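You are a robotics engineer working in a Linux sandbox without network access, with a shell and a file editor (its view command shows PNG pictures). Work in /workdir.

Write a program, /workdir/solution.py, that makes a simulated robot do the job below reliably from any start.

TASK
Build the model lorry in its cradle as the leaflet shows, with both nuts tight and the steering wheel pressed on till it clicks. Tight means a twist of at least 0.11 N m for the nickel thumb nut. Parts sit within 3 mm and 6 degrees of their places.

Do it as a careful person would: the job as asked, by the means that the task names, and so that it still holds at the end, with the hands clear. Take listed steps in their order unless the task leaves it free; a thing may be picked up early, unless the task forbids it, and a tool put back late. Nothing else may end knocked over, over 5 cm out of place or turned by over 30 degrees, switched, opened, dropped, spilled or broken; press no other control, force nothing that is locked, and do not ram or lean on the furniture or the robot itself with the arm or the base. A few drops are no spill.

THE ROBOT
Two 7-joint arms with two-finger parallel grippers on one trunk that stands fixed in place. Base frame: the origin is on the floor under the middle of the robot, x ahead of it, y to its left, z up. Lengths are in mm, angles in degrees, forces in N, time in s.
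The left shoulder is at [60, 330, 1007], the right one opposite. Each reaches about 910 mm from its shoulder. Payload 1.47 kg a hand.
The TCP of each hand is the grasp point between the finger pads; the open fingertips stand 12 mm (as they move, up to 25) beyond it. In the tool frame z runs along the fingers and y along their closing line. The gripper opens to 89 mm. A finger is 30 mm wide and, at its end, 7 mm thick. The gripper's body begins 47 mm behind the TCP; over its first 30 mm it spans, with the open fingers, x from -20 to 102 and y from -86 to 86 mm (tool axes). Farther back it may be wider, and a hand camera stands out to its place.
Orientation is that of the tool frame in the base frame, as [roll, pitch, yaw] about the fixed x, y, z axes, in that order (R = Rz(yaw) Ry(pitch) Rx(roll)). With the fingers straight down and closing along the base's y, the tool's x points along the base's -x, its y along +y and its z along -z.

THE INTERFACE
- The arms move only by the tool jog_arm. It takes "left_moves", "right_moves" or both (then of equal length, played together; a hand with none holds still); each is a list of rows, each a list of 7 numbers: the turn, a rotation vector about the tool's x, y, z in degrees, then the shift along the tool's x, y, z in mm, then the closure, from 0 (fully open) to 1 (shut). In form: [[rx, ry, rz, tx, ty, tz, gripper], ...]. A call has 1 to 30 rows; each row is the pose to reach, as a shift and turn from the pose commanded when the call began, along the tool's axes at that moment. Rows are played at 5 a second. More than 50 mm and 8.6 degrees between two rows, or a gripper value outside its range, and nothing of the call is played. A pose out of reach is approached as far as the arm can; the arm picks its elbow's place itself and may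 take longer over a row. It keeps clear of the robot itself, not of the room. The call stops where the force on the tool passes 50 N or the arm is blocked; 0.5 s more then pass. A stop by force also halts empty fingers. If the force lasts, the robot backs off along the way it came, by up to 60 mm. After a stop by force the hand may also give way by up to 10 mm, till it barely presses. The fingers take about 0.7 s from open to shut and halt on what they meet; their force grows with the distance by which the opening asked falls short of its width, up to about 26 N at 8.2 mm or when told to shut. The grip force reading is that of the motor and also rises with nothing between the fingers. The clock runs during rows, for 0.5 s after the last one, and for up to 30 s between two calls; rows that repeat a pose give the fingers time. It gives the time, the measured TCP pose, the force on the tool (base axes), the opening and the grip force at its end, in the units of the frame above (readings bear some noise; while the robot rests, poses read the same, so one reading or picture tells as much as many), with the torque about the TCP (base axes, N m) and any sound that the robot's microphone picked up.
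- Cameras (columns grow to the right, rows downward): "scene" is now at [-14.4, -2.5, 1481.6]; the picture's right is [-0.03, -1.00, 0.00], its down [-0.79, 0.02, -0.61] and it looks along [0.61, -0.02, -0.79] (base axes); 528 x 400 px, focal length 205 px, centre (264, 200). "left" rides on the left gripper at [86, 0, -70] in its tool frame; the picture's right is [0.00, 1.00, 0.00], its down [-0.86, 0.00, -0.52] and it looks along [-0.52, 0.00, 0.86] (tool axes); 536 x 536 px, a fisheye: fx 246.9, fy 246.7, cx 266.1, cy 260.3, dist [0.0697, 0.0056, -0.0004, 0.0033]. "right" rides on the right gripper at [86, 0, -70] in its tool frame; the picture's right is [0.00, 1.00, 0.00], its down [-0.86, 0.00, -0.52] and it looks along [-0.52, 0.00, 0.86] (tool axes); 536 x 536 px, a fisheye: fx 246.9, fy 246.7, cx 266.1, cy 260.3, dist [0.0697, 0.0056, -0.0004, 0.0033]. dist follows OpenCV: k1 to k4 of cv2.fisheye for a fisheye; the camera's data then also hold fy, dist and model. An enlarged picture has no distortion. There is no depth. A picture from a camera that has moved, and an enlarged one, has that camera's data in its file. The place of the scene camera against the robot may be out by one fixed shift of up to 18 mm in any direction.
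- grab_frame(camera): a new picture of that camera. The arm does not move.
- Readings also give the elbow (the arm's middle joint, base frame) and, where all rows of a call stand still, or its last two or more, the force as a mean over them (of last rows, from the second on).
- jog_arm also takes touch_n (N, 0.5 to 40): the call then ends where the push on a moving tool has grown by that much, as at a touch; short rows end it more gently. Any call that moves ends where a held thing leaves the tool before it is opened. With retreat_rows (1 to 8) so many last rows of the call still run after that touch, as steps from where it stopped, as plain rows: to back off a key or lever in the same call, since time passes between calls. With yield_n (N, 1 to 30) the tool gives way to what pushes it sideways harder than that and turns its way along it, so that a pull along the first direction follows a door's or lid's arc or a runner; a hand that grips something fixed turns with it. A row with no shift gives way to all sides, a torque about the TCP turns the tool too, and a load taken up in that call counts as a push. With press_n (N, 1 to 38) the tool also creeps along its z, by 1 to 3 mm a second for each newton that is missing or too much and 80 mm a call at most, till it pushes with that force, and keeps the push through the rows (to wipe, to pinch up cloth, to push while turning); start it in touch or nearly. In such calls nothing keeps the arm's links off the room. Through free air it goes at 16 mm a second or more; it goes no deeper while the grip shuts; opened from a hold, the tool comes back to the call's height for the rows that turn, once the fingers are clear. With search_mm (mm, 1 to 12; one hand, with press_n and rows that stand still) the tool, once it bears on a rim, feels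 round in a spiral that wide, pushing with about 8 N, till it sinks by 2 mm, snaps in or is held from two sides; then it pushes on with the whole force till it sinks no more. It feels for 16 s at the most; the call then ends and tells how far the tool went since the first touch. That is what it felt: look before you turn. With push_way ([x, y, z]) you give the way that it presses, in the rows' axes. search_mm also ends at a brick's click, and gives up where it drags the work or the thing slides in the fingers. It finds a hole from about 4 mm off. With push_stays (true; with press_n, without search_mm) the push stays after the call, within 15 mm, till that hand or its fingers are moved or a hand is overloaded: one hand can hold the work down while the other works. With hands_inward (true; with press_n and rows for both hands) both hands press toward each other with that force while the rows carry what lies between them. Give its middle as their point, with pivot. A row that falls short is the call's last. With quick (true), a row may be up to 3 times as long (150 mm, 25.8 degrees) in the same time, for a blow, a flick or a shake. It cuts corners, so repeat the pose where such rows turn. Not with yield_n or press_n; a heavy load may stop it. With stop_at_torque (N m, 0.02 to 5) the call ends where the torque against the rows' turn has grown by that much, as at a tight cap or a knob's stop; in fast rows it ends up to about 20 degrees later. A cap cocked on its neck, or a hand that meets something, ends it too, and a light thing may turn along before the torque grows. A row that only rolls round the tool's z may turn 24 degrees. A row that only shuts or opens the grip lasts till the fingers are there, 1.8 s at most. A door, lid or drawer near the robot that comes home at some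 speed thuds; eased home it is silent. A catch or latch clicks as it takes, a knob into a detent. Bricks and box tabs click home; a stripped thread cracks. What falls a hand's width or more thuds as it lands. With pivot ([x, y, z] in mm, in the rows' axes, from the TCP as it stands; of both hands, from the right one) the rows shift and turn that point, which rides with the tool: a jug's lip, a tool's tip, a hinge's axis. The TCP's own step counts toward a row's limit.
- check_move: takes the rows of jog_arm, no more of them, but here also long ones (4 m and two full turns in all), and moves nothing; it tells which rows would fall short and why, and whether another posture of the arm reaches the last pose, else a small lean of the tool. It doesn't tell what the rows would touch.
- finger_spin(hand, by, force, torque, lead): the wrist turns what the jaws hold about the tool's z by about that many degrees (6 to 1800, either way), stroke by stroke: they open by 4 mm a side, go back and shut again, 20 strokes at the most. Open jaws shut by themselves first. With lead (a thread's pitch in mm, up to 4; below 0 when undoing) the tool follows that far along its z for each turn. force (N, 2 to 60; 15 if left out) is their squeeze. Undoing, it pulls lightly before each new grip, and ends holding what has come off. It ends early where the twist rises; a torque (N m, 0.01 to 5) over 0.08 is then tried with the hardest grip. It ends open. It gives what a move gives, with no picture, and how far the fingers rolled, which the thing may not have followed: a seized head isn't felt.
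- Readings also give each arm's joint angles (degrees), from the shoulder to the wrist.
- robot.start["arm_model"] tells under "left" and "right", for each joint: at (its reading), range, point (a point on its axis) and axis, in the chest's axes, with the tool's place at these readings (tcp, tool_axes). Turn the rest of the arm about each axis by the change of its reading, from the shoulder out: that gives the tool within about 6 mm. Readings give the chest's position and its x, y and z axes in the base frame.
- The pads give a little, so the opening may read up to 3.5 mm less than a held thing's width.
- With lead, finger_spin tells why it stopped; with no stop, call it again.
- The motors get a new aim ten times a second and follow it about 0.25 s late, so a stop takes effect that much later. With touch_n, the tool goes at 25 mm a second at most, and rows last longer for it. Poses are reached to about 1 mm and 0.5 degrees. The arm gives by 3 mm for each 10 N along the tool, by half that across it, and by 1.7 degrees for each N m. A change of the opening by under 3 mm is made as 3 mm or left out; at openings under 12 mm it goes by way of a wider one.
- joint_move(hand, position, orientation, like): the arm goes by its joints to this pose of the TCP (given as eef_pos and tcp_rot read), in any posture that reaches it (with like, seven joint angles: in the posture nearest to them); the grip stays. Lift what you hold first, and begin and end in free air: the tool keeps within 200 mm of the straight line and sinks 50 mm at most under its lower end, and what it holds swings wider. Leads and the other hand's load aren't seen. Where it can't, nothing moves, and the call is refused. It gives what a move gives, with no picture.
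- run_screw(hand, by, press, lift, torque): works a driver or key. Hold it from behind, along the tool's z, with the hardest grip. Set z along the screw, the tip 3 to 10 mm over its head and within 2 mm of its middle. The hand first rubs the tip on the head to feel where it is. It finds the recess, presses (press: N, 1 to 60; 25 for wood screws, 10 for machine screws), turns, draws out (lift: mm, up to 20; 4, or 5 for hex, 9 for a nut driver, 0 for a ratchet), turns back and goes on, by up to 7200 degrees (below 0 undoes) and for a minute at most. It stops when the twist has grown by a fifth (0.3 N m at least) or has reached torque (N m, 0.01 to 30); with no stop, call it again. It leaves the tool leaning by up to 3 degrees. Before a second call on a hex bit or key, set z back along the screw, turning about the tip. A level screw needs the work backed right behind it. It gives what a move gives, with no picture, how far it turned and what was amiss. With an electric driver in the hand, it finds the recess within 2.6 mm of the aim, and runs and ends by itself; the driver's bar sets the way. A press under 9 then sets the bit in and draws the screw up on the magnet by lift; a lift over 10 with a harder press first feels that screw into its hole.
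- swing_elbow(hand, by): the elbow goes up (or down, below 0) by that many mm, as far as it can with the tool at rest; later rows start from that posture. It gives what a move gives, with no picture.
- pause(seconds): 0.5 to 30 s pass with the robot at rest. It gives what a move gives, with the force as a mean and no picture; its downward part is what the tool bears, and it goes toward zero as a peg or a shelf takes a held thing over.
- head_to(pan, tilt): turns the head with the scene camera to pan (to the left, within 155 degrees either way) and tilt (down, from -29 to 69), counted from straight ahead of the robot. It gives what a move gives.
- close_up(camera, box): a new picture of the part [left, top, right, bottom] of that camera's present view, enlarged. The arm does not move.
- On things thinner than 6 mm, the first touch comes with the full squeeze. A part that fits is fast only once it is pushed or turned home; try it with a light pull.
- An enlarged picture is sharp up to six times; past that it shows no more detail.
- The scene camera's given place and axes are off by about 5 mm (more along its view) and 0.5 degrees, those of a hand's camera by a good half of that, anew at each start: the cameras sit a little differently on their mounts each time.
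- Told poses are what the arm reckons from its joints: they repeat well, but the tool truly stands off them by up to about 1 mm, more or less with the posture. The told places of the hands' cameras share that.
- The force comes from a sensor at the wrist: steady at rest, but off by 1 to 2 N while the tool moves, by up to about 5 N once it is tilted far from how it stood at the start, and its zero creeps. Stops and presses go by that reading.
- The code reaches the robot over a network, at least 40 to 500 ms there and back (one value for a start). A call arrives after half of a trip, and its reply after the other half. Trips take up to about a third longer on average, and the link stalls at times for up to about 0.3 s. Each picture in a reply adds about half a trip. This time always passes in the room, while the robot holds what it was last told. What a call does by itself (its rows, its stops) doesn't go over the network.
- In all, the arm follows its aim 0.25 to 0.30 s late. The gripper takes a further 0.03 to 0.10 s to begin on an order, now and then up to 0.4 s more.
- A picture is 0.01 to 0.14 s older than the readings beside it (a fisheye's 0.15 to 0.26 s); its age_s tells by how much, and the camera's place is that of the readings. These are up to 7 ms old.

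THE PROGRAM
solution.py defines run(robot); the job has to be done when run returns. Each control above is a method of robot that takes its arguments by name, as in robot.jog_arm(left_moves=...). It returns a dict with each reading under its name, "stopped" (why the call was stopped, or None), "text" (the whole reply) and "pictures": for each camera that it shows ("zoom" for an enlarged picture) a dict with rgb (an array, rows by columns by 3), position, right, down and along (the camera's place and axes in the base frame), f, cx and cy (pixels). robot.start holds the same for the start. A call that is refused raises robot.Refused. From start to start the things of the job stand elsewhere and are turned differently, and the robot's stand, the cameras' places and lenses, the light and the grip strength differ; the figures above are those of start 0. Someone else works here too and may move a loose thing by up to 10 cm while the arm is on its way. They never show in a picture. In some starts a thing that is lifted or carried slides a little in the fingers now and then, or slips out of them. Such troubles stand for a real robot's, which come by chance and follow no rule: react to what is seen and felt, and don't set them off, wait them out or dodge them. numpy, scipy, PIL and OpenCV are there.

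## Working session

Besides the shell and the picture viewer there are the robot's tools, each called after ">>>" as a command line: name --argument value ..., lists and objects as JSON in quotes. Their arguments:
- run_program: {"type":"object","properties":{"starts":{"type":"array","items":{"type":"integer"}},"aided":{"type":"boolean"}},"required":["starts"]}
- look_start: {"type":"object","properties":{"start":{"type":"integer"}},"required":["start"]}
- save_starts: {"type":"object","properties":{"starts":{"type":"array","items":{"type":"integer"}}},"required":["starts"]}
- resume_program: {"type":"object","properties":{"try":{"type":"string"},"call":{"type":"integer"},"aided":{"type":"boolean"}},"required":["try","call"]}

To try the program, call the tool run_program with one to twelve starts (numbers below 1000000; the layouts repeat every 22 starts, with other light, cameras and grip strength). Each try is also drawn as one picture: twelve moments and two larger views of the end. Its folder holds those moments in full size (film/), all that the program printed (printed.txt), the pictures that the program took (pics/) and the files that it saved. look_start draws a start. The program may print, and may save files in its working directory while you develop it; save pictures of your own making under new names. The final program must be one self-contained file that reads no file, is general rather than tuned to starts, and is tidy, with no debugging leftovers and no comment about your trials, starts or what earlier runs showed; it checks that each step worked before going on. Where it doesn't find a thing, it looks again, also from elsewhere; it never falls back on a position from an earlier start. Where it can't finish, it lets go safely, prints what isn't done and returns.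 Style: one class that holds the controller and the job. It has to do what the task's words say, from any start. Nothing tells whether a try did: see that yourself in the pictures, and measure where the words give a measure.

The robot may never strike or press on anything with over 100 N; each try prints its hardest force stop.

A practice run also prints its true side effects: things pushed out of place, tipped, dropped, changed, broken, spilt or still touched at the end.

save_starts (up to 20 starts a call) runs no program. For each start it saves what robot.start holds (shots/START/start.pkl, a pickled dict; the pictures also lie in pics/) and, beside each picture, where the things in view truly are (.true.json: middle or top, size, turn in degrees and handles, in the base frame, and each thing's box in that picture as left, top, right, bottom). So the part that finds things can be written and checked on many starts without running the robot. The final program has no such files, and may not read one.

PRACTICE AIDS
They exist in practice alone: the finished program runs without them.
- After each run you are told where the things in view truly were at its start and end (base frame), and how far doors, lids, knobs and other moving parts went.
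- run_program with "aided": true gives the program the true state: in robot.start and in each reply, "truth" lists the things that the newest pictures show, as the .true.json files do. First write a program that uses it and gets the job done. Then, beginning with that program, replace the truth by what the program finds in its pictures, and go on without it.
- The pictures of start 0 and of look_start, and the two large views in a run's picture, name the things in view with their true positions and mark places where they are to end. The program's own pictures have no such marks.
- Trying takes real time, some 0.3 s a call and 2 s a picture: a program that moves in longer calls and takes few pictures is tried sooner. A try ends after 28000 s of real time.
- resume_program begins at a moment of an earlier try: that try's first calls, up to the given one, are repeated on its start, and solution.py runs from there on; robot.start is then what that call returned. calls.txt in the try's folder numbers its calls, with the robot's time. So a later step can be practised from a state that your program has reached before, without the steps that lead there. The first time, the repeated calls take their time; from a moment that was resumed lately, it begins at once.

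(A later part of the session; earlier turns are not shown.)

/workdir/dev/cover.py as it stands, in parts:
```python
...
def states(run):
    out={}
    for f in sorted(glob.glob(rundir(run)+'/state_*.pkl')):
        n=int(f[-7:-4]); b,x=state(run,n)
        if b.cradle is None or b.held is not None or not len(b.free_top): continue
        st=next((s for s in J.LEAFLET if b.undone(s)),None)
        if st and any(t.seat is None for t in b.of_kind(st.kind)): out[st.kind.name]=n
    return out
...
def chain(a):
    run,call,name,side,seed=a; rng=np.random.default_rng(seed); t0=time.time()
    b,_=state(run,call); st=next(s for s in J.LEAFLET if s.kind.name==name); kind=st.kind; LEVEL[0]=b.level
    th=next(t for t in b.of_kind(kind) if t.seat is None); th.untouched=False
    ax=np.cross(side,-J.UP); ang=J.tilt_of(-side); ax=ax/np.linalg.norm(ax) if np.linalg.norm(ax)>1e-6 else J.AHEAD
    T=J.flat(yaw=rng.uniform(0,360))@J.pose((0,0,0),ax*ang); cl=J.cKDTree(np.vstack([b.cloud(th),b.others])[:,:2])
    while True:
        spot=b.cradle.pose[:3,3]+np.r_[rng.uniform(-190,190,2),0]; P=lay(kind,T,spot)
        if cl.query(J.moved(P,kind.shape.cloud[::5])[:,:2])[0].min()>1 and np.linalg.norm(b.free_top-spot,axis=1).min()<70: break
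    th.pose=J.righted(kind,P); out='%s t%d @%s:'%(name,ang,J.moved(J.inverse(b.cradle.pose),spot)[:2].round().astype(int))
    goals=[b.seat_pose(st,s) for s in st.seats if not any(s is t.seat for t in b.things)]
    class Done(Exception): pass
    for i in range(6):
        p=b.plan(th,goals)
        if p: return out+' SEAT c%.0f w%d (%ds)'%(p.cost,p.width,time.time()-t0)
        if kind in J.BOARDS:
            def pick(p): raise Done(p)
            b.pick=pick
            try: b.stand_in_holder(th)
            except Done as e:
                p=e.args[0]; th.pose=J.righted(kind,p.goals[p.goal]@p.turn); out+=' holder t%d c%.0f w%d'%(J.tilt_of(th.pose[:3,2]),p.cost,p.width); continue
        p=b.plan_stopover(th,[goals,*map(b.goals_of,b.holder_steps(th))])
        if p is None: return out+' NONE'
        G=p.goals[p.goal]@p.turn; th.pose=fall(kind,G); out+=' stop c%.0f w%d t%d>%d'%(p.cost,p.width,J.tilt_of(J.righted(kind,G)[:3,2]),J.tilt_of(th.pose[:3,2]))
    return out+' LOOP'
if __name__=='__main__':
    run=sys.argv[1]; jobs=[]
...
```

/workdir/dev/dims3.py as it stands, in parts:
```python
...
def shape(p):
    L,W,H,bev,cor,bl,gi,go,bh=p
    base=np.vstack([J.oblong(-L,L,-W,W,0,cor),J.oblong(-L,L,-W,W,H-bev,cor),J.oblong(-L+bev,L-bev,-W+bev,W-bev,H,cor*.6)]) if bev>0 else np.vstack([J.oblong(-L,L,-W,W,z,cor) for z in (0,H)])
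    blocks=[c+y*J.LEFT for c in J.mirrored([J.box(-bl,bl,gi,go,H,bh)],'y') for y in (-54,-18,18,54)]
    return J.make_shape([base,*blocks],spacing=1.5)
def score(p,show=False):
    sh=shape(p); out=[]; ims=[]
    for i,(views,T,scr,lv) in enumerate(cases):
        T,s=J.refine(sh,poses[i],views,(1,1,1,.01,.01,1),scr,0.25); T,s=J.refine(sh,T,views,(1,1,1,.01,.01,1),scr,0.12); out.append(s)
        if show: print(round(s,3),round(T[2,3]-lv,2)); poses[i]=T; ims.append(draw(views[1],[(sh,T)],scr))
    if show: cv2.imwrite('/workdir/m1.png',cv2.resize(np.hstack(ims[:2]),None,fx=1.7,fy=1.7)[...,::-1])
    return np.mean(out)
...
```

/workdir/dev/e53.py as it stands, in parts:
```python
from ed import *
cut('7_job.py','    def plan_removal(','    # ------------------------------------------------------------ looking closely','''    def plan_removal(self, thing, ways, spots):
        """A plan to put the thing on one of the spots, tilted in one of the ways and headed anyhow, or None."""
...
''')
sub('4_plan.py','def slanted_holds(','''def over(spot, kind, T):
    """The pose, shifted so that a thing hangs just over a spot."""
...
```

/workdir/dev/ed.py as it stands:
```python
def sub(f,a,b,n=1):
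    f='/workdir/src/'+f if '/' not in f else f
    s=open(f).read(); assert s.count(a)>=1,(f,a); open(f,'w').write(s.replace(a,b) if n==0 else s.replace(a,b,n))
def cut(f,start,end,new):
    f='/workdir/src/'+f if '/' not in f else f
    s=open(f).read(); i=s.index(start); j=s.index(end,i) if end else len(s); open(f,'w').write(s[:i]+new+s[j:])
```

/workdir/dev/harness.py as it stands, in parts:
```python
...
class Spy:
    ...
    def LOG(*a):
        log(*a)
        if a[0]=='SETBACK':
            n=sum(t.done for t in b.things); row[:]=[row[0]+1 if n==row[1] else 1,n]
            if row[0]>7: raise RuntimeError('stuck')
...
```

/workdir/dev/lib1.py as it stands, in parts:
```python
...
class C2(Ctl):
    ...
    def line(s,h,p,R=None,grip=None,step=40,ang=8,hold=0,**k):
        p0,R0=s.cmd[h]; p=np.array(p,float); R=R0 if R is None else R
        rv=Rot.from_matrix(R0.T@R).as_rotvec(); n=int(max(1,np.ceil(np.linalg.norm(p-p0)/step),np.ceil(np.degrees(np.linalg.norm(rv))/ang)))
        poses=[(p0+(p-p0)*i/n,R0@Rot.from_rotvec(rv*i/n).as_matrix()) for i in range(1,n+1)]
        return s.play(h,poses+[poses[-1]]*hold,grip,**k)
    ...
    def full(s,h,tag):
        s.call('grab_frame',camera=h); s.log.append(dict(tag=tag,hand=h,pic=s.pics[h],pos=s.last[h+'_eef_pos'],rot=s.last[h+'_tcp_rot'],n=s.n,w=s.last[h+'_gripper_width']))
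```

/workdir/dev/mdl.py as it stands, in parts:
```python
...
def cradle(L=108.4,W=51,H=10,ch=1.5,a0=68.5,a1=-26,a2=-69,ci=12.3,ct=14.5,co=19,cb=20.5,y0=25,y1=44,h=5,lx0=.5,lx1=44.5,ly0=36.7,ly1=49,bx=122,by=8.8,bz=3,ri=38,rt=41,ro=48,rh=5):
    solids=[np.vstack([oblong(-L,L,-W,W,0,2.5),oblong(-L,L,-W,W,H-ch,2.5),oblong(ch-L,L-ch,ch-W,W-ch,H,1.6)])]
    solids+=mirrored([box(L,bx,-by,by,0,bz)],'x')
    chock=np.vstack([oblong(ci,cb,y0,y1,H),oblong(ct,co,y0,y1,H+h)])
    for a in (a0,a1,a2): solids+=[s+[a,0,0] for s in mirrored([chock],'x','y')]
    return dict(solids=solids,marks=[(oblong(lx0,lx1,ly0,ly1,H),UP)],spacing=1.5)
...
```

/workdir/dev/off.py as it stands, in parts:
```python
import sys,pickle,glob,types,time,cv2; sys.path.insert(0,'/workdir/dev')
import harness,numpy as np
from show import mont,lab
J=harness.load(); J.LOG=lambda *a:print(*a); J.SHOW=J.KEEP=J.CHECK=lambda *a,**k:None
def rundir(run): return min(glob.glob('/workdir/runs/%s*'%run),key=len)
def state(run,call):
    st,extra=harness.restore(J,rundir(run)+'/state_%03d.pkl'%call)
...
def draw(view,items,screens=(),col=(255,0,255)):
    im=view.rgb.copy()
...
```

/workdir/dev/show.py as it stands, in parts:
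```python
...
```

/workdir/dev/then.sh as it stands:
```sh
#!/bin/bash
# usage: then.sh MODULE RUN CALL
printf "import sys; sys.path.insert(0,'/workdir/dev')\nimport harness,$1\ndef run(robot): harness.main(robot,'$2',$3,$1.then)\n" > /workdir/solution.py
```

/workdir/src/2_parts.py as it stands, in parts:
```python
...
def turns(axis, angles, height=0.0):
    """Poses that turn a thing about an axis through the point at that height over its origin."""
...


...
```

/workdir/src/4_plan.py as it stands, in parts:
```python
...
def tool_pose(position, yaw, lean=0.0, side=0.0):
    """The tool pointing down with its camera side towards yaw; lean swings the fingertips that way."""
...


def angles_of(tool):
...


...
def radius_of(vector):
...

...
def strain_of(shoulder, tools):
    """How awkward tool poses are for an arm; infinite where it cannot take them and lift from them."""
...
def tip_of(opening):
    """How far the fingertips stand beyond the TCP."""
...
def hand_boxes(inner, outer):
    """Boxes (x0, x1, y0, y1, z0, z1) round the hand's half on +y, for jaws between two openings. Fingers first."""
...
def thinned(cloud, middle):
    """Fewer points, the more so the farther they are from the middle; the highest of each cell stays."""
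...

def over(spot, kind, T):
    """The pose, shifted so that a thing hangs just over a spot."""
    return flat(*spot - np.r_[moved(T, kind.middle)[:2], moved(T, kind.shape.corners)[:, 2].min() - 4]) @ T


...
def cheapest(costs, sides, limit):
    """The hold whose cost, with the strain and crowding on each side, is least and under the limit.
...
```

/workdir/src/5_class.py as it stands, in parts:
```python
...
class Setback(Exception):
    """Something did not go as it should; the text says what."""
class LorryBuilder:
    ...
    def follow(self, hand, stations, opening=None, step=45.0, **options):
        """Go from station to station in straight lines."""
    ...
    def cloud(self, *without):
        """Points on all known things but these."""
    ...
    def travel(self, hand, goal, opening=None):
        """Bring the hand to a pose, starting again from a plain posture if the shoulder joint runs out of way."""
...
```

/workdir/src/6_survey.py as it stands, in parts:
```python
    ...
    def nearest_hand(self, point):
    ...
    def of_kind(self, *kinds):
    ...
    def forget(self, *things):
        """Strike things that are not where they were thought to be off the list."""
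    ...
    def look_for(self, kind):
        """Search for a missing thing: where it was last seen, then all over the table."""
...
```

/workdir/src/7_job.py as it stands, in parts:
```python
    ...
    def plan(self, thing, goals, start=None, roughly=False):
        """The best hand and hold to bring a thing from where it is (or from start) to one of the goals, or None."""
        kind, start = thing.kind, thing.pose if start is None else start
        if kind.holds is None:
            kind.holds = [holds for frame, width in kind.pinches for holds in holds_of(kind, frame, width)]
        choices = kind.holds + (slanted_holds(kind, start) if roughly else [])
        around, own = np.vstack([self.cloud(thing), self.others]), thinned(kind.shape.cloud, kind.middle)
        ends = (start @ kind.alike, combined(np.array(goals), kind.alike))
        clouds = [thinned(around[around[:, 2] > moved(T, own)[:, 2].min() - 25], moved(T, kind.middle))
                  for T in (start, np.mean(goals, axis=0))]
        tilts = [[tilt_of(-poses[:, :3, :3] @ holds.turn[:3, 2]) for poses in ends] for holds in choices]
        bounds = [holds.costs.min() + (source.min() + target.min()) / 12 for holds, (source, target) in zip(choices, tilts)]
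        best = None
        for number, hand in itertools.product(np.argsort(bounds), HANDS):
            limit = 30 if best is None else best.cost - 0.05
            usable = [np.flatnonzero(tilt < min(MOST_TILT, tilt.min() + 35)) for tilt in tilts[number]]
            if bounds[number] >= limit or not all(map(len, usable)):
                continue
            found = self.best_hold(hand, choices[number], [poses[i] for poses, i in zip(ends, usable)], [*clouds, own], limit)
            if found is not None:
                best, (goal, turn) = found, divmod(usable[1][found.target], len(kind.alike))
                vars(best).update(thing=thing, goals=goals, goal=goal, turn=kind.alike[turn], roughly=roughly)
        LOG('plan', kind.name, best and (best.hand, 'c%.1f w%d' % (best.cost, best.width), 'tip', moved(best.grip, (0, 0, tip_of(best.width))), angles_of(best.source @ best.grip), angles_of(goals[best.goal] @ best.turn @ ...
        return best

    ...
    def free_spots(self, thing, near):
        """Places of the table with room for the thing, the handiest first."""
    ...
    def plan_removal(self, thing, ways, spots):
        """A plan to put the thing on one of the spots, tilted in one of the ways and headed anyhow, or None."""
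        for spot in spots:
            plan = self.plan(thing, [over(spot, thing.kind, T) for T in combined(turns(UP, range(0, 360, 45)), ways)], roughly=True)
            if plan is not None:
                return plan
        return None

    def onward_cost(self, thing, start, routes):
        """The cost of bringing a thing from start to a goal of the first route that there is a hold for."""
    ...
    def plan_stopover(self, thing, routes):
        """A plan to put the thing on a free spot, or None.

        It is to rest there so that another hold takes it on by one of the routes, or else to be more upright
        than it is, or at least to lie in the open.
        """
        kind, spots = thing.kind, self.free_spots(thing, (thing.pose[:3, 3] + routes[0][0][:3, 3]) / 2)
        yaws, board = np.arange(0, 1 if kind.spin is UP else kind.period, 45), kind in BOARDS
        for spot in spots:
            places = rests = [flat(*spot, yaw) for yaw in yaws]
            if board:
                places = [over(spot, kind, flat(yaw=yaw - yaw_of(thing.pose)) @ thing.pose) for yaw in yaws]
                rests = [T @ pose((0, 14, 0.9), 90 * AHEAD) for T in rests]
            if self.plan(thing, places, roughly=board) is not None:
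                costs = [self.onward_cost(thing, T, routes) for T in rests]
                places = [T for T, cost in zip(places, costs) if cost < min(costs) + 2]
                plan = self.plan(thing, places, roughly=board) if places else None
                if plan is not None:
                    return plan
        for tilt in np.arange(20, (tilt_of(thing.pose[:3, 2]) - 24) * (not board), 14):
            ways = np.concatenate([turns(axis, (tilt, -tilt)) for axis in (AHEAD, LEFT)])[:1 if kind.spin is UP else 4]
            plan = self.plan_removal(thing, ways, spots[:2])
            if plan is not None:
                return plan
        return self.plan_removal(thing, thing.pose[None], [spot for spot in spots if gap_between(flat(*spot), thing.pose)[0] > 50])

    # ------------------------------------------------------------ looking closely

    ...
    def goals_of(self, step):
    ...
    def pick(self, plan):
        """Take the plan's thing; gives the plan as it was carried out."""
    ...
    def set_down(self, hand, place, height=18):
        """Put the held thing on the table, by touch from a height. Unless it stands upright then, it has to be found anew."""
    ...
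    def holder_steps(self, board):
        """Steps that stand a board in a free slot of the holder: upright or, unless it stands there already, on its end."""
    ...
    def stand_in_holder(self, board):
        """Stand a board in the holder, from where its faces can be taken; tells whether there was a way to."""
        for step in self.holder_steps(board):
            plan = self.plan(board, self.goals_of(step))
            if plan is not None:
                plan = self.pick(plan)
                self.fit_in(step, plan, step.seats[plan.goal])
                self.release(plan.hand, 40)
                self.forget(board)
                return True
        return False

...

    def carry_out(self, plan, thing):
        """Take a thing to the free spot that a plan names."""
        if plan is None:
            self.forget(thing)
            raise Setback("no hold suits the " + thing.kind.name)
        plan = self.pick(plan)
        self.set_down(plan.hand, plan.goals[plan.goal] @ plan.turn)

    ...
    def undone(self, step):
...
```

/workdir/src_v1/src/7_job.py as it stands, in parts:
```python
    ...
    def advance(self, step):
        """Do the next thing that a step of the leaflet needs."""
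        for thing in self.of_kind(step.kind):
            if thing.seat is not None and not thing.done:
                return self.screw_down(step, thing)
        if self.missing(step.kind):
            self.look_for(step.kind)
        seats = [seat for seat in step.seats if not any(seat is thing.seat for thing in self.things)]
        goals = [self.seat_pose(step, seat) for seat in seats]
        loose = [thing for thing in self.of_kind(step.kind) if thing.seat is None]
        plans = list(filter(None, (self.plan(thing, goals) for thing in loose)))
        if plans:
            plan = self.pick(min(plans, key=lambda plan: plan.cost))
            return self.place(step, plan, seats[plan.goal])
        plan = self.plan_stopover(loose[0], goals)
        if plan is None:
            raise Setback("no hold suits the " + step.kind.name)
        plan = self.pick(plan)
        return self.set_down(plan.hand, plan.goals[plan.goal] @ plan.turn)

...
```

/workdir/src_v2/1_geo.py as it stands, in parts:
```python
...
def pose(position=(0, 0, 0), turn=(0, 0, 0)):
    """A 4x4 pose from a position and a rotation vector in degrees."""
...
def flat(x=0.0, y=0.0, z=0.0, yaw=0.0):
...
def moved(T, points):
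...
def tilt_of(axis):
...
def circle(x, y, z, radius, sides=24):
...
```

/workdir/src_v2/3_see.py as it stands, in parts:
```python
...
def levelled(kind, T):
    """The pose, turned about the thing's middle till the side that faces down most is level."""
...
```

```bash
cd /workdir && python3 dev/ev.py 052 | cut -c1-170 | head -120
```

```text
0 plan side board (right, c21.4 w26, tip, [-38.25, 1.59, 14.71], [45.38, 30.04, 0], [-135, 30.04, 0], goal 1 room 1.4) (+16)
933 refit side board [0.84 0.84 0.84] [0.23 0.2 -0.05] 0.25
933 plan side board (right, c19.4 w26, tip, [36.36, 0.44, 14.2], [45.63, -19.96, 0], [-135, -19.96, 0], goal 1 room 1.4) 
936 refit side board [0.87 0.87 0.87] [-0.47 -0.71 -0.01] -0.06
936 plan side board (right, c24.8 w26, tip, [19.39, 5.32, 16.38], [45.57, 50.04, 0], [-90, 50.04, 0], goal 2 room 1.4) 
939 refit side board [0.86 0.86 0.86] [0.37 0.9 0.04] -0.09
939 plan side board (right, c25.6 w26, tip, [-39.66, -6.5, 11.09], [45.48, 60.04, 0], [-90, 60.04, 0], goal 2 room 1.4) 
947 SETBACK the fingers missed the side board
950 search side board [[481.89, -536.22, 753.33]]
959 locate side board 0.9 [480.71 -536.36 749.67] 67.91
959 sits [-192.89 -77.88 -49.31] [-63.74 28.19 -41.6] aside 195.9 rise -48.4
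962 placed end board [0.63 0.63 0.61 0.53]
962 sits [-0.07 0.1 -0.14] [-0.25 0.05 -0.1] aside 0.2 rise -0.1
965 placed end board [0.65 0.65 0.65 0.64]
965 sits [0.35 0.08 0.01] [-0.34 0.04 -0.24] aside 0.4 rise 0.0
965 sits [0.35 0.08 0.01] [-0.34 0.04 -0.24] aside 0.4 rise 0.0
968 placed end board [0.74 0.76 0.7 0.67]
968 sits [-0.22 1.05 -0.24] [1.15 -0.01 0.27] aside 0.8 rise -0.2
971 placed end board [0.7 0.7 0.69 0.69]
971 sits [0.35 1.13 -1.04] [1.26 0.44 0.21] aside 0.9 rise -0.9
971 sits [0.35 1.13 -1.04] [1.26 0.44 0.21] aside 0.9 rise -0.9
974 placed side board [0.72 0.72 0.72 0.69]
974 sits [0.38 -0.37 0.57] [0.32 -0.14 -0.13] aside 0.6 rise 0.7
974 sits [0.38 -0.37 0.57] [0.32 -0.14 -0.13] aside 0.6 rise 0.7
974 plan side board (right, c16.3 w26, tip, [34.93, 2.15, 14.87], [44.27, -10.14, 0], [-135, -10.14, -0], goal 1 room 1.4) (+16)
977 refit side board [0.89 0.89 0.89] [-0.19 -0.63 -0.14] 0.13
977 plan side board (right, c16.1 w26, tip, [34.93, 2.15, 14.87], [44.4, -10.14, 0], [-135, -10.14, -0], goal 1 room 1.4) 
983 grasp [-0.38 -0.88 -0.6]
992 search side board [[380.08, -680.06, 749.92]]
1001 locate side board 1.1 [380.4 -678.82 740.28] 90.0
1001 sits [-333.03 25.09 -53.44] [-85 34.9 -34.9] aside 325.1 rise -52.5
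1004 placed end board [0.62 0.62 0.61 0.54]
1004 sits [-0.06 0.12 -0.1] [-0.18 0.06 -0.09] aside 0.2 rise -0.1
1007 placed end board [0.65 0.65 0.65 0.65]
1007 sits [0.19 0 -0.11] [-0.45 0.23 -0.11] aside 0.3 rise -0.0
1007 sits [0.19 0 -0.11] [-0.45 0.23 -0.11] aside 0.3 rise -0.0
1010 placed end board [0.75 0.75 0.7 0.67]
1010 sits [-0.21 1.11 -0.24] [1.27 -0 0.27] aside 0.8 rise -0.2
1013 placed end board [0.7 0.7 0.66 0.66]
1013 sits [0.37 1.17 -0.99] [1.3 0.42 0.29] aside 1.0 rise -0.8
1013 sits [0.37 1.17 -0.99] [1.3 0.42 0.29] aside 1.0 rise -0.8
1016 placed side board [0.73 0.73 0.73 0.7]
1016 sits [0.42 -0.35 0.53] [0.32 -0.17 -0.14] aside 0.6 rise 0.7
1016 sits [0.42 -0.35 0.53] [0.32 -0.17 -0.14] aside 0.6 rise 0.7
1016 plan side board (right, c21.0 w28, tip, [4.4, 14.37, 14], [47.05, 70, 0], [-44.41, -20, -0], goal 0 room 20.0) (+2)
1019 refit side board [0.98 0.98 0.98] [0.93 0.51 0.24] 0.06
1019 plan side board (right, c20.8 w28, tip, [4.4, 14.37, 14], [47.11, 70, 0], [-44.41, -20, -0], goal 0 room 20.0) 
1025 grasp [-0.41 -0.9 0.4]
1028 SETBACK the side board slipped out of the fingers
1031 search side board [[436.99, -716.15, 749.39], [445.92, -670.4, 749.65]]
1040 locate side board 1.1 [438.22 -714.91 740.28] 90.0
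1040 sits [-363.93 -35.23 -53.35] [-89.54 10.61 -10.61] aside 361.3 rise -52.5
1043 placed end board [0.65 0.66 0.64 0.55]
1043 sits [-0.11 0.11 -0.17] [-0.27 0.09 0.01] aside 0.2 rise -0.1
1046 placed end board [0.69 0.69 0.69 0.68]
1046 sits [0.16 0.08 0.09] [-0.42 0 -0.19] aside 0.2 rise 0.1
1046 sits [0.16 0.08 0.09] [-0.42 0 -0.19] aside 0.2 rise 0.1
1049 placed end board [0.77 0.79 0.76 0.73]
1049 sits [-0.17 0.31 -0.07] [0.51 -0.01 -0.09] aside 0.3 rise -0.1
1052 placed end board [0.73 0.74 0.72 0.73]
1052 sits [0.08 0.25 -0.32] [0.25 0.01 -0.03] aside 0.2 rise -0.3
1052 sits [0.08 0.25 -0.32] [0.25 0.01 -0.03] aside 0.2 rise -0.3
1055 placed side board [0.71 0.71 0.71 0.68]
1055 sits [0.32 -0.3 0.51] [0.33 -0.04 -0.08] aside 0.5 rise 0.6
1055 sits [0.32 -0.3 0.51] [0.33 -0.04 -0.08] aside 0.5 rise 0.6
1055 plan side board (right, c23.7 w28, tip, [26.8, 13.16, 14], [-101.81, 60, -0], [-44.41, -30, -0], goal 0 room 12.2) (+2)
1058 refit side board [0.94 0.94 0.94] [-0.25 -1.06 0.15] 0.02
1058 plan side board (right, c23.4 w28, tip, [26.8, 13.16, 14], [-101.79, 60, -0], [-44.41, -30, -0], goal 0 room 12.7) 
1064 grasp [-0.21 0.01 -1.09]
1080 down -0.0
1084 search side board []
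1093 locate side board 0.73 [444.9 -501.1 790.8] 89.94
1093 sits [-137.59 -44.59 -2.63] [-37.1 -84.08 -35.62] aside 151.2 rise 43.0
1096 placed end board [0.64 0.64 0.63 0.55]
1096 sits [-0.07 0.08 -0.09] [-0.12 0.02 -0.24] aside 0.1 rise -0.1
1099 placed end board [0.66 0.66 0.66 0.66]
1099 sits [0.62 -0.1 -0.8] [-0.21 0.05 -0.3] aside 0.6 rise -0.8
1099 sits [0.62 -0.1 -0.8] [-0.21 0.05 -0.3] aside 0.6 rise -0.8
1102 placed end board [0.74 0.73 0.72 0.69]
1102 sits [-0.25 0.21 -0.22] [0.03 0.02 -0.03] aside 0.3 rise -0.2
1105 placed end board [0.71 0.71 0.71 0.71]
1105 sits [-0.15 0.19 0.2] [0.22 0.16 0.15] aside 0.2 rise 0.3
1105 sits [-0.15 0.19 0.2] [0.22 0.16 0.15] aside 0.2 rise 0.3
1108 placed side board [0.72 0.72 0.72 0.69]
1108 sits [0.38 -0.32 0.59] [0.31 -0.08 -0.12] aside 0.5 rise 0.7
1108 sits [0.38 -0.32 0.59] [0.31 -0.08 -0.12] aside 0.5 rise 0.7
1108 plan side board (right, c9.6 w1, tip, [-4.01, 0, 7.48], [47.97, 69.91, -3.01], [-88.21, -20, 0], goal 0 room 20.0) 
1111 refit side board [0.72 0.72 0.72] [0.59 0.47 -0] -0.66
1111 plan side board (right, c9.5 w1, tip, [-4.01, 0, 7.48], [47.31, 69.91, -3.01], [-88.21, -20, 0], goal 0 room 20.0) 
1117 grasp [0.03 -0.22 -0.99]
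1126 down 0.1
1128 placed side board [0.8 0.8 0.77 0.71]
1128 sits [0.07 -0.4 -0.15] [0.08 -0.13 -0.21] aside 0.4 rise -0.0
1131 placed side board [0.73 0.73 0.73 0.72]
1131 sits [0.45 -0.28 -0.64] [0.14 0.13 0.01] aside 0.6 rise -0.5
1131 sits [0.45 -0.28 -0.64] [0.14 0.13 0.01] aside 0.6 rise -0.5
1131 plan seat (right, c3.8 w32, tip, [10, 0, 5.17], [20.58, 0, -0], [90.18, -0, 0], goal 0 room 19.3) 
1134 refit seat [0.96 0.96 0.57 0.96 0.57] [-0.31 0.17 -0.29] 0.06
1134 plan seat (right, c3.4 w32, tip, [10, 0, 5.17], [20.64, -0, -0], [90.18, -0, 0], goal 0 room 19.5) 
1140 grasp [-0.41 1.08 1.24]
1148 down 0.5
1150 placed seat [0.66 0.67 0.56 0.55]
1150 sits [0.03 0.14 0.27] [-0.24 0.34 0.23] aside 0.2 rise 0.4
1150 sits [0.03 0.14 0.27] [-0.24 0.34 0.23] aside 0.2 rise 0.4
1150 plan bonnet (right, c6.6 w38, tip, [0, -24, 16], [161.8, 0, -0], [1.35, -0, 0], goal 0 room 9.1) 
1153 refit bonnet [0.97 0.97 0.97] [-0.6 -0.24 -0.25] -0.02
1153 plan bonnet (right, c6.4 w38, tip, [0, -24, 16], [161.78, -0, -0], [1.35, -0, 0], goal 0 room 9.1) 
1159 grasp [-0.78 0.92 0.32]
1161 SETBACK the bonnet slipped out of the fingers
1164 search bonnet [[570.43, -279.83, 749.9], [754.97, -430.36, 747.92]]
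1173 locate bonnet 1.03 [568.74 -279.91 754.88] 180.0
1173 sits [-46.69 -137.3 -13.97] [28.75 177.69 0] aside 145.0 rise -14.0
1176 placed seat [0.72 0.72 0.71 0.68]
1176 sits [-0.13 -0.06 0.28] [-0.09 0.42 0.03] aside 0.0 rise 0.3
1176 sits [-0.13 -0.06 0.28] [-0.09 0.42 0.03] aside 0.0 rise 0.3
1176 plan bonnet (right, c10.8 w38, tip, [0, -6.68, 4.8], [-17.03, 40, 0], [135, -36, 0], goal 4 room 3.1) (+19)
1179 refit bonnet [1 1 1] [0.25 0.16 -0.11] 0.41
1179 plan bonnet (right, c11.0 w38, tip, [0, -6.68, 4.8], [-16.62, 40, 0], [135, -36, 0], goal 4 room 2.6) 
1185 grasp [-0.01 0.06 0.09]
1194 search bonnet [[544.8, -240.13, 749.92]]
```

```bash
cd /workdir && python3 dev/ev.py 052 1185 1600 | grep -v "placed\|sits\|refit" | cut -c1-170 | head -50
```

```text
1185 grasp [-0.01 0.06 0.09]
1194 search bonnet [[544.8, -240.13, 749.92]]
1197 REACH row 9 (row 9: joint 6, 7 at its end (1 is at the shoulder); short by 14.0 mm and 9.0 d
1200 REACH row 1'}

1201 joint_move
1201 unwound [26 30 -29 62 -166 -90 170] [16 -5 -5 106 -1 79 1]
1209 locate bonnet 1.06 [543.75 -241.05 755.38] 90.0
1212 plan bonnet (right, c13.1 w38, tip, [-0, 12, 7.5], [134.99, -0, -0], [135, -42, 0], goal 4 room 3.5) (+11)
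1215 plan bonnet (right, c12.8 w38, tip, [-0, 12, 7.5], [135.13, -0, -0], [135, -42, 0], goal 4 room 3.2) 
1221 grasp [-0.73 -0.93 0.08]
1230 search bonnet [[558.49, -230.23, 749.91]]
1239 locate bonnet 1.09 [557.24 -230.16 755.38] 90.0
1242 plan bonnet (right, c11.6 w38, tip, [-0, 9, -10.5], [134.89, -0, -0], [135, -28, 0], goal 4 room 2.5) (+13)
1245 plan bonnet (right, c11.3 w38, tip, [-0, 9, -10.5], [135.1, -0, -0], [135, -28, 0], goal 4 room 2.3) 
1251 grasp [-0.35 -0.81 0.86]
1259 search bonnet [[554.77, -227.59, 749.92]]
1268 locate bonnet 1.08 [554.11 -227.22 755.38] 90.0
1275 REACH row 1'}

1276 joint_move
1271 plan bonnet (right, c9.1 w38, tip, [-0, 9, -8.5], [134.41, 0, -0], [135, -28, 0], goal 4 room 4.1) (+13)
1276 unwound [127 9 -125 106 8 80 -6] [8 -5 -2 106 -0 79 0]
1278 plan bonnet (right, c8.8 w38, tip, [-0, 9, -8.5], [134.56, 0, -0], [135, -28, 0], goal 4 room 3.7) 
1284 grasp [-0.47 0.28 0]
1292 search bonnet [[553.91, -226.83, 749.92]]
1301 locate bonnet 1.01 [553.02 -226.97 755.38] 90.0
1304 plan bonnet (right, c8.6 w38, tip, [-0, 9, -6.5], [134.72, 0, -0], [135, -28, 0], goal 4 room 3.6) (+13)
1307 plan bonnet (right, c8.2 w38, tip, [-0, 9, -6.5], [134.92, 0, -0], [135, -28, 0], goal 4 room 3.6) 
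1313 grasp [0.04 0.32 0.19]
1322 search bonnet [[554.9, -227.2, 749.92]]
1331 locate bonnet 1.09 [553.52 -226.79 755.38] 90.0
1338 REACH row 1'}

1339 joint_move
1334 plan bonnet (right, c8.6 w38, tip, [-0, 9, -6.5], [134.98, -0, 0], [135, -28, 0], goal 4 room 3.6) (+13)
1339 unwound [126 8 -124 105 7 80 -6] [10 -4 -3 105 -0 80 0]
1341 plan bonnet (right, c8.4 w38, tip, [-0, 9, -8.5], [135.01, -0, 0], [135, -28, 0], goal 4 room 5.2) 
1347 grasp [0.57 -0.32 0.77]
1355 search bonnet [[553.44, -225.32, 749.92]]
1364 locate bonnet 1.03 [552.83 -225.93 755.38] 90.0
1367 plan bonnet (right, c8.1 w38, tip, [-0, 9, -6.5], [135.34, 0, -0], [135, -28, 0], goal 4 room 5.2) (+13)
1370 plan bonnet (right, c7.7 w38, tip, [-0, 9, -6.5], [135.53, 0, -0], [135, -28, 0], goal 4 room 5.2) 
1376 grasp [0.03 -0.17 0.35]
1384 search bonnet [[553.5, -225.48, 749.92]]
1393 locate bonnet 1.1 [553.06 -225.69 755.38] 90.0
1400 REACH row 1'}

1401 joint_move
1396 plan bonnet (right, c8.2 w38, tip, [-0, 9, -6.5], [135.25, -0, -0], [135, -28, 0], goal 4 room 5.1) (+13)
```

```bash
cd /workdir/dev && cat > e54.py <<'EOF'
from ed import *
cut('7_job.py','''        It is to rest there so''','''        for tilt in np.arange(20''','''        It is to stand there upright, or else lie there as it does now, so that another hold takes it on by one of
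        the routes. Failing that, it is to be more upright than it is, or at least to lie in the open.
        """
        kind, spots = thing.kind, self.free_spots(thing, (thing.pose[:3, 3] + routes[0][0][:3, 3]) / 2)
        board = kind in BOARDS
        for upright, spot in itertools.product((True, False)[board:], spots):
            places = rests = stands = [flat(*spot, yaw) for yaw in np.arange(0, 1 if kind.spin is UP else kind.period, 45)]
            if not upright:
                places = [over(spot, kind, T, 4) for T in turns(UP, range(0, 180 if board else 360, 45)) @ thing.pose]
                rests = [over(spot, kind, levelled(kind, T), 0) for T in places]
            if self.plan(thing, places, roughly=True) is not None:
                costs = [self.onward_cost(thing, T, routes + [stands] * (not upright and not board)) for T in rests]
                places = [T for T, cost in zip(places, costs) if cost < min(costs) + 2]
                plan = self.plan(thing, places, roughly=True) if places else None
                if plan is not None:
                    return plan
        spots = spots[self.searches % 3:] or spots
''')
sub('7_job.py','[over(spot, thing.kind, T) for T in combined','[over(spot, thing.kind, T, 4) for T in combined')
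sub('4_plan.py','''def over(spot, kind, T):
    """The pose, shifted so that a thing hangs just over a spot."""''','''def over(spot, kind, T, height):
    """The pose, shifted so that a thing hangs that high over a spot."""''')
sub('4_plan.py','[:, 2].min() - 4]) @ T','[:, 2].min() - height]) @ T')
sub('7_job.py','''        tilts = [[tilt_of(''','''        clouds[0] -= 0.8 * UP  # the fingertips may come down close to what the thing lies on
        tilts = [[tilt_of(''')
EOF
python3 e54.py && cd .. && cat > dev/t2.py <<'EOF'
from off import *
run=sys.argv[1]
for call in map(int,sys.argv[2:]):
    b,_=state(run,call)
    st=next(s for s in J.LEAFLET if b.undone(s))
    for th in b.of_kind(st.kind):
        if th.seat is None and not th.untouched:
            t=time.time(); print(call,th.kind.name,th.pose[:3,3],th.pose[2,:3]); L=J.LOG; J.LOG=lambda *a:None
            p=b.plan(th,b.goals_of(st)) or b.plan_stopover(th,[b.goals_of(st),*map(b.goals_of,b.holder_steps(th))]); J.LOG=L
            print(p and (p.hand,round(p.cost,1),p.width,J.angles_of(p.source@p.grip),J.angles_of(p.goals[p.goal]@p.turn@p.grip),p.goals[p.goal][:3,3],round(p.room,1),p.shallow),time.time()-t)
EOF
export OMP_NUM_THREADS=1 OPENBLAS_NUM_THREADS=1; ls runs/052_start18/state_1[12]*; python3 dev/t2.py 052 1176 1212 1242 & python3 dev/t2.py 049_start18 931 953 975 997; wait
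```

```text
runs/052_start18/state_1109.pkl
runs/052_start18/state_1125.pkl
runs/052_start18/state_1132.pkl
runs/052_start18/state_1147.pkl
runs/052_start18/state_1151.pkl
runs/052_start18/state_1162.pkl
runs/052_start18/state_1177.pkl
runs/052_start18/state_1192.pkl
runs/052_start18/state_1213.pkl
runs/052_start18/state_1228.pkl
runs/052_start18/state_1243.pkl
runs/052_start18/state_1257.pkl
runs/052_start18/state_1272.pkl
runs/052_start18/state_1290.pkl
931 side board [ 486.1  -541.93  744.02] [-0.    0.91  0.41]
('right', np.float64(14.9), np.float64(26.290051989745518), array([45.38, 10.04,  0.  ]), array([45.38, 10.04,  0.  ]), array([ 389.01, -686.54,  744.77]), np.float64(1.6), np.True_) 8.167573690414429
953 side board [ 485.97 -542.02  744.19] [0.   0.92 0.38]
('right', np.float64(14.6), np.float64(26.55070907388242), array([45.52,  9.76,  0.  ]), array([45.52,  9.76,  0.  ]), array([ 389.12, -686.65,  744.94]), np.float64(1.7), np.True_) 6.508657693862915
975 side board [ 486.   -542.02  743.92] [-0.   -0.92  0.4 ]
('right', np.float64(14.9), np.float64(26.430135894032652), array([45.42,  9.82,  0.  ]), array([45.42,  9.82,  0.  ]), array([ 389.06, -686.61,  744.89]), np.float64(1.5), np.True_) 6.5368242263793945
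997 side board [ 485.98 -541.89  743.94] [0.   0.91 0.41]
('right', np.float64(15.2), np.float64(26.24127328971519), array([45.48,  9.84,  0.  ]), array([45.48,  9.84,  0.  ]), array([ 388.99, -686.52,  744.87]), np.float64(1.5), np.True_) 6.747462749481201Traceback (most recent call last):
  File "/workdir/dev/t2.py", line 4, in <module>
    b,_=state(run,call)
        ~~~~~^^^^^^^^^^
  File "/workdir/dev/off.py", line 7, in state
    st,extra=harness.restore(J,rundir(run)+'/state_%03d.pkl'%call)
             ~~~~~~~~~~~~~~~^^^^^^^^^^^^^^^^^^^^^^^^^^^^^^^^^^^^^^
  File "/workdir/dev/harness.py", line 66, in restore
    return U(open(f,'rb')).load()
             ~~~~^^^^^^^^
FileNotFoundError: [Errno 2] No such file or directory: '/workdir/runs/052_start18/state_1176.pkl'
```

```bash
cd /workdir; export OMP_NUM_THREADS=1 OPENBLAS_NUM_THREADS=1; python3 dev/t2.py 052 1177 1213 1243; time python3 dev/cover.py 047_start2 'bonnet|radiator|seat|cab|roof|board' 2
```

```text
1177 bonnet [ 568.74 -279.91  770.38] [ 0. -0. -1.]
('left', np.float64(12.2), 38, array([-17.03,  40.  ,   0.  ]), array([180., -36.,   0.]), array([ 516.87, -173.57,  765.18]), np.float64(2.7), np.False_) 16.056431770324707
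1213 bonnet [ 532.79 -230.09  755.38] [0. 1. 0.]
('right', np.float64(3.6), 38, array([134.99,  -0.  ,  -0.  ]), array([-90.01,  -0.  ,  -0.  ]), array([ 467.91, -133.07,  759.92]), np.float64(11.5), np.False_) 15.259896516799927
1243 bonnet [ 546.3  -219.18  755.38] [0. 1. 0.]
('right', np.float64(5.5), 38, array([134.89, -10.  ,  -0.  ]), array([-90.11, -10.  ,  -0.  ]), array([ 467.88, -133.07,  759.92]), np.float64(6.3), np.False_) 16.344472885131836
real	0m0.808s
user	0m0.678s
sys	0m0.120s
```

```bash
cd /workdir; for d in runs/0[345]*; do n=$(ls $d/state_*.pkl 2>/dev/null | wc -l); if [ $n -gt 30 ]; then echo -n "$(basename $d):$n "; fi; done; echo; export OMP_NUM_THREADS=1 OPENBLAS_NUM_THREADS=1; time python3 dev/cover.py 049_start17 'board' 5
```

```text
031_start12:45 035_start0:37 035_start3:36 035_start9:36 036_start5:38 041_start16:41 045_start1:39 045_start10:60 045_start4:48 045_start6:64 047_start10:37 047_start11:37 047_start13:40 047_start4:46 047_start7:56 047_start8:55 049_start17:66 049_start18:70 049_start19:47 052_start18:37 Traceback (most recent call last):
  File "/workdir/dev/cover.py", line 51, in <module>
    for name,call in states(run).items():
                     ~~~~~~^^^^^
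  File "/workdir/dev/cover.py", line 8, in states
    n=int(f[-7:-4]); b,x=state(run,n)
                         ~~~~~^^^^^^^
  File "/workdir/dev/off.py", line 7, in state
    st,extra=harness.restore(J,rundir(run)+'/state_%03d.pkl'%call)
             ~~~~~~~~~~~~~~~^^^^^^^^^^^^^^^^^^^^^^^^^^^^^^^^^^^^^^
  File "/workdir/dev/harness.py", line 66, in restore
    return U(open(f,'rb')).load()
             ~~~~^^^^^^^^
FileNotFoundError: [Errno 2] No such file or directory: '/workdir/runs/049_start17/state_004.pkl'

real	0m0.737s
user	0m0.650s
sys	0m0.084s
```

```bash
cd /workdir; python3 - <<'EOF'
s=open('dev/cover.py').read()
s=s.replace("sorted(glob.glob(rundir(run)+'/state_*.pkl'))","sorted(glob.glob(rundir(run)+'/state_*.pkl'),key=lambda f:(len(f),f))").replace("n=int(f[-7:-4])","n=int(f.split('_')[-1][:-4])")
open('dev/cover.py','w').write(s)
EOF
export OMP_NUM_THREADS=1 OPENBLAS_NUM_THREADS=1; time python3 dev/cover.py 049_start17 'board' 4;  time python3 dev/cover.py 047_start13 'board' 4
```

```text
end board t0 @[-61 185]: SEAT c2 w1 (0s)
end board t0 @[108 -68]: SEAT c3 w1 (0s)
end board t0 @[139 -31]: SEAT c3 w1 (0s)
end board t0 @[152 -11]: SEAT c2 w1 (0s)
end board t89 @[147 -56]: stop c13 w41 t89>89 SEAT c22 w41 (3s)
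end board t89 @[-36 163]: SEAT c22 w41 (0s)
end board t89 @[-90 129]: SEAT c22 w41 (0s)
end board t89 @[215 -42]: stop c13 w41 t89>89 SEAT c25 w41 (3s)
side board t0 @[259   0]: SEAT c2 w1 (1s)
side board t0 @[ 74 111]: SEAT c2 w1 (1s)
side board t0 @[171 -15]: SEAT c2 w1 (0s)
side board t0 @[-51 117]: SEAT c2 w1 (0s)
side board t89 @[  0 117]: holder t89 c20 w28 SEAT c11 w1 (1s)
side board t89 @[-130   43]: holder t89 c24 w28 SEAT c10 w1 (1s)
side board t89 @[ 74 125]: holder t89 c22 w28 SEAT c10 w1 (1s)
side board t89 @[168 -61]: holder t89 c22 w28 SEAT c10 w1 (1s)
end board t0 @[-174   88]: SEAT c3 w1 (0s)
end board t0 @[125  29]: SEAT c3 w1 (0s)
end board t0 @[119  76]: SEAT c3 w1 (0s)
end board t0 @[115 100]: SEAT c3 w1 (0s)
end board t89 @[ 101 -146]: NONE
end board t89 @[-141   89]: SEAT c24 w41 (0s)
end board t89 @[ -66 -140]: NONE
end board t89 @[ 66 164]: SEAT c24 w41 (0s)
side board t0 @[183 183]: SEAT c3 w1 (1s)
side board t0 @[-27 131]: SEAT c3 w1 (0s)
side board t0 @[ -98 -144]: NONE
side board t0 @[-188  129]: SEAT c2 w1 (1s)
side board t89 @[-104 -146]: NONE
side board t89 @[-102 -111]: stop c15 w28 t89>89 holder t89 c20 w28 SEAT c10 w1 (4s)
side board t89 @[ 44 123]: holder t89 c24 w28 SEAT c10 w1 (1s)
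side board t89 @[-125 -108]: holder t89 c21 w28 SEAT c10 w1 (1s)
real	0m10.451s
user	0m18.477s
sys	0m0.369s

real	0m51.831s
user	1m30.015s
sys	0m0.404s
```

```bash
cd /workdir; cat > dev/top.py <<'EOF'
from off import *
ims=[]
for a in sys.argv[1:]:
    run,call=a.split(':'); b,_=state(run,int(call))
    im=np.full((700,700,3),255,np.uint8); c=b.cradle.pose[:3,3]
    def px(p): return (int(350-(p[1]-c[1])*0.7),int(350-(p[0]-c[0])*0.7))
    for p in b.free_top: cv2.circle(im,px(p),2,(210,240,210),-1)
    for p in b.others[np.argsort(b.others[:,2])]: cv2.circle(im,px(p),2,(255-int(np.clip(p[2]-740,0,255)),100,255),-1)
    for p in b.cloud()[::5]: cv2.circle(im,px(p),1,(60,60,60),-1)
    for h in J.HANDS: cv2.circle(im,px(b.shoulder[h]),6,(255,0,0),-1); cv2.circle(im,px(b.shoulder[h]),int(680*.7),(255,0,0),1)
    cv2.line(im,px(c),px(J.moved(b.cradle.pose,(130,0,0))),(0,0,255),2); cv2.line(im,px(c),px(J.moved(b.cradle.pose,(0,70,0))),(0,160,0),2)
    cv2.putText(im,a,(5,20),0,.6,(0,0,0),1); ims.append(im)
cv2.imwrite('/workdir/m1.png',np.hstack(ims))
EOF
ls runs/047_start13/state_* | sed -n 14,22p; python3 dev/top.py 047_start13:$(ls runs/047_start13/state_* | sed -n 18p | sed 's/.*_//;s/.pkl//')
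```

```text
runs/047_start13/state_183.pkl
runs/047_start13/state_246.pkl
runs/047_start13/state_264.pkl
runs/047_start13/state_269.pkl
runs/047_start13/state_310.pkl
runs/047_start13/state_325.pkl
runs/047_start13/state_329.pkl
runs/047_start13/state_344.pkl
runs/047_start13/state_348.pkl
```

View /workdir/m1.png

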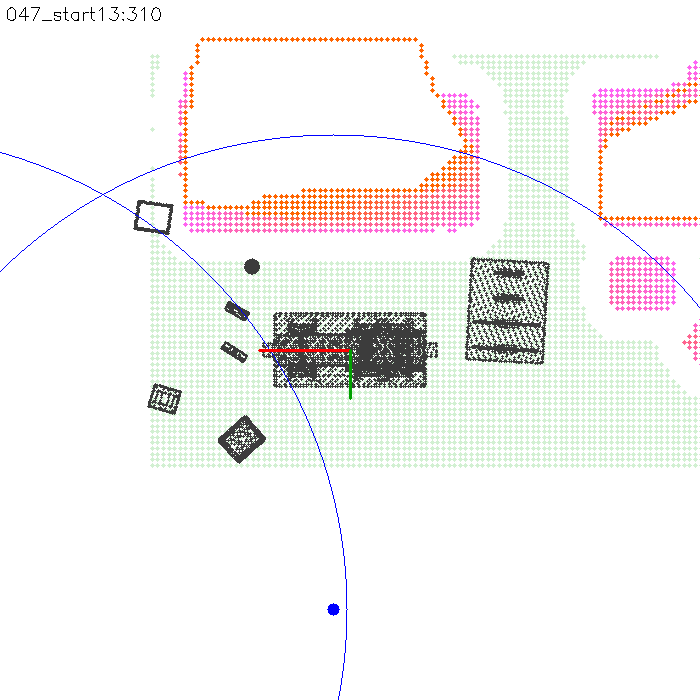

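```bash
cd /workdir/dev && cat > e55.py <<'EOF'
from ed import *
sub('7_job.py','    # ------------------------------------------------------------ looking closely','''    def plan_drag(self, thing):
        """A hand, its pose with the shut fingertips on top of a thing, and a shift towards the open; or None."""
        points, middle = moved(thing.pose, thing.kind.shape.cloud[::3]), moved(thing.pose, thing.kind.middle)
        around, spot = thinned(np.vstack([self.cloud(thing), self.others]), middle), self.free_spots(thing, middle)[0]
        obstacles = cKDTree(around[around[:, 2] > points[:, 2].min() + 2, :2])

        def merit(shift):
            gaps = np.minimum(obstacles.query(points[:, :2] + np.outer((0.3, 0.6, 1), shift[:2])[:, None])[0], 30)
            return gaps.mean() + gaps.min(1).mean() - radius_of(middle + shift - spot) / 20

        tops = [max(points[radius_of(points - point) < 4], key=lambda near: near[2]) for point in points[::len(points) // 30 + 1]]
        ways = list(itertools.product(tops, range(0, 360, 30), (-40, -20, 0, 20, 40)))
        tools = np.array([[tool_pose(top + 2 * UP, yaw, lean) @ flat(15 * np.sign(lean), 0, -tip_of(0))] for top, yaw, lean in ways])
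        costs = np.array([radius_of(top - middle) / 8 for top, _, _ in ways])
        for shift in sorted(45 * turns(UP, range(0, 360, 15))[:, :3, 0], key=merit)[:-6:-1]:
            for hand in sorted(HANDS, key=lambda hand: hand != self.nearest_hand(middle)):
                sides = [(poses, strain_of(self.shoulder[hand], poses) / 3, np.full((len(ways), 1), 20.0), hand_boxes(0, 0), around)
                         for poses in (tools, flat(*shift / 2) @ tools, flat(*shift) @ tools)]
                found = cheapest(costs, sides, 30)
                if found is not None:
                    LOG('drag', hand, shift, found[0], ways[found[1]])
                    return hand, tools[found[1], 0], shift
        return None

    # ------------------------------------------------------------ looking closely''')
cut('7_job.py','    def carry_out(','        plan = self.pick(plan)\n        self.set_down','''    def drag_out(self, thing):
        """Draw a thing that no hold suits towards the open; it has to be found anew."""
        found = self.plan_drag(thing)
        if found is not None:
            hand, tool, shift = found
            self.travel(hand, flat(z=15) @ tool, 0)
            if not self.follow(hand, [flat(z=-6) @ tool], step=1.5, touch_n=2):
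                self.follow(hand, [flat(*shift) @ self.tool(hand)], step=4, press_n=3, push_way=(-tool[2, :3]).tolist())
            self.follow(hand, [flat(z=25) @ self.tool(hand)])
        self.forget(thing)
        if found is None:
            raise Setback("no hold suits the " + thing.kind.name)

    def carry_out(self, plan, thing):
        """Take a thing to the free spot that a plan names; with no plan, drag it some way."""
        if plan is None:
            return self.drag_out(thing)
''')
sub('7_job.py','''        self.set_down(plan.hand, plan.goals[plan.goal] @ plan.turn)''','''        return self.set_down(plan.hand, plan.goals[plan.goal] @ plan.turn)''')
sub('/workdir/dev/cover.py',"        if p is None: return out+' NONE'","""        if p is None:
            d=b.plan_drag(th)
            if d is None: return out+' NONE'
            th.pose=J.flat(*d[2])@th.pose; out+=' drag%s'%J.angles_of(d[1]).round(); continue""")
EOF
python3 e55.py && cd .. && export OMP_NUM_THREADS=1 OPENBLAS_NUM_THREADS=1; time python3 dev/cover.py 047_start13 'board' 4 | grep -v ": SEAT"; cat > dev/e7.py <<'EOF'
def then(J,b,x):
    th=[t for t in b.of_kind(J.SIDE_BOARD) if t.seat is None][0]
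    for i in range(3):
        J.LOG('BEFORE',J.moved(th.pose,th.kind.middle),th.pose[2,:3]); b.drag_out(th); th=b.look_for(J.SIDE_BOARD)
    J.LOG('AFTER',J.moved(th.pose,th.kind.middle),th.pose[2,:3])
EOF
dev/then.sh e7 049_start18 931; cat solution.py
```

```text
end board t89 @[ 101 -146]: drag[30. 40.  0.] stop c18 w41 t89>89 stop c18 w41 t89>89 SEAT c22 w41 (20s)
end board t89 @[ -66 -140]: drag[-150.  -20.   -0.] holder t89 c24 w28 holder t0 c13 w1 SEAT c3 w1 (8s)
side board t0 @[ -98 -144]: drag[-150.  -20.   -0.] SEAT c2 w1 (35s)
side board t89 @[-104 -146]: drag[-150.   -0.    0.] holder t89 c22 w28 SEAT c10 w1 (13s)
side board t89 @[-102 -111]: stop c15 w28 t89>89 holder t89 c20 w28 SEAT c10 w1 (6s)
side board t89 @[ 44 123]: holder t89 c24 w28 SEAT c10 w1 (1s)
side board t89 @[-125 -108]: holder t89 c21 w28 SEAT c10 w1 (1s)
import sys; sys.path.insert(0,'/workdir/dev')
import harness,e7
def run(robot): harness.main(robot,'049_start18',931,e7.then)
real	0m47.068s
user	1m31.171s
sys	0m0.413s
```

>>> resume_program --try "049_start18" --call 931 --aided true

```text
start 18: the program ran to its end; ended at 2409 s after 51 calls; force stops 0; side effects: none; picture: runs/053_start18/film.png
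truly, at the start (base frame, mm): wheel set middle [417.0, -114.0, 759.0], turned -75.0 degrees; wheel set middle [282.0, -48.0, 759.0], turned -95.0 degrees; wheel set middle [276.0, -125.0, 759.0], turned -84.0 degrees; lorry chassis middle [308.0, -352.0, 767.0], turned 133.0 degrees; brass radiator middle [344.0, -176.0, 757.0], turned 5.0 degrees; teal bonnet middle [549.0, -277.0, 755.0], turned -108.0 degrees; red seat middle [302.0, -206.0, 753.0], turned -159.0 degrees; cream cab middle [555.0, -104.0, 769.0], turned -8.0 degrees; teal cab roof middle [439.0, -34.0, 747.0], turned 114.0 degrees; load bed middle [320.0, -552.0, 753.0], turned 17.0 degrees; side board middle [458.0, -524.0, 758.0], turned -91.0 degrees; side board middle [494.0, -524.0, 758.0], turned -91.0 degrees; end board middle [530.0, -525.0, 758.0], turned -91.0 degrees; end board middle [566.0, -525.0, 758.0], turned -91.0 degrees; steering wheel middle [567.0, -408.0, 744.0], turned 100.0 degrees; nickel thumb nut middle [377.0, -653.0, 745.0], turned -174.0 degrees
truly, at the end (base frame, mm): wheel set middle [431.0, -238.0, 769.0], turned -90.0 degrees; wheel set middle [433.0, -331.0, 769.0], turned -90.0 degrees; wheel set middle [433.0, -374.0, 769.0], turned -90.0 degrees; lorry chassis middle [432.0, -305.0, 789.0], turned -89.0 degrees; brass radiator middle [344.0, -176.0, 757.0], turned 5.0 degrees; teal bonnet middle [549.0, -277.0, 755.0], turned -108.0 degrees; red seat middle [302.0, -206.0, 753.0], turned -159.0 degrees; cream cab middle [555.0, -104.0, 769.0], turned -8.0 degrees; teal cab roof middle [439.0, -34.0, 747.0], turned 114.0 degrees; load bed middle [433.0, -353.0, 798.0], turned 92.0 degrees; side board middle [459.0, -352.0, 809.0], turned -88.0 degrees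; side board middle [435.0, -573.0, 750.0], turned -136.0 degrees; end board middle [434.0, -406.0, 809.0], turned -179.0 degrees; end board middle [431.0, -302.0, 809.0], turned -178.0 degrees; steering wheel middle [567.0, -408.0, 744.0], turned 100.0 degrees; nickel thumb nut middle [432.0, -328.0, 800.0], turned 170.0 degrees
```

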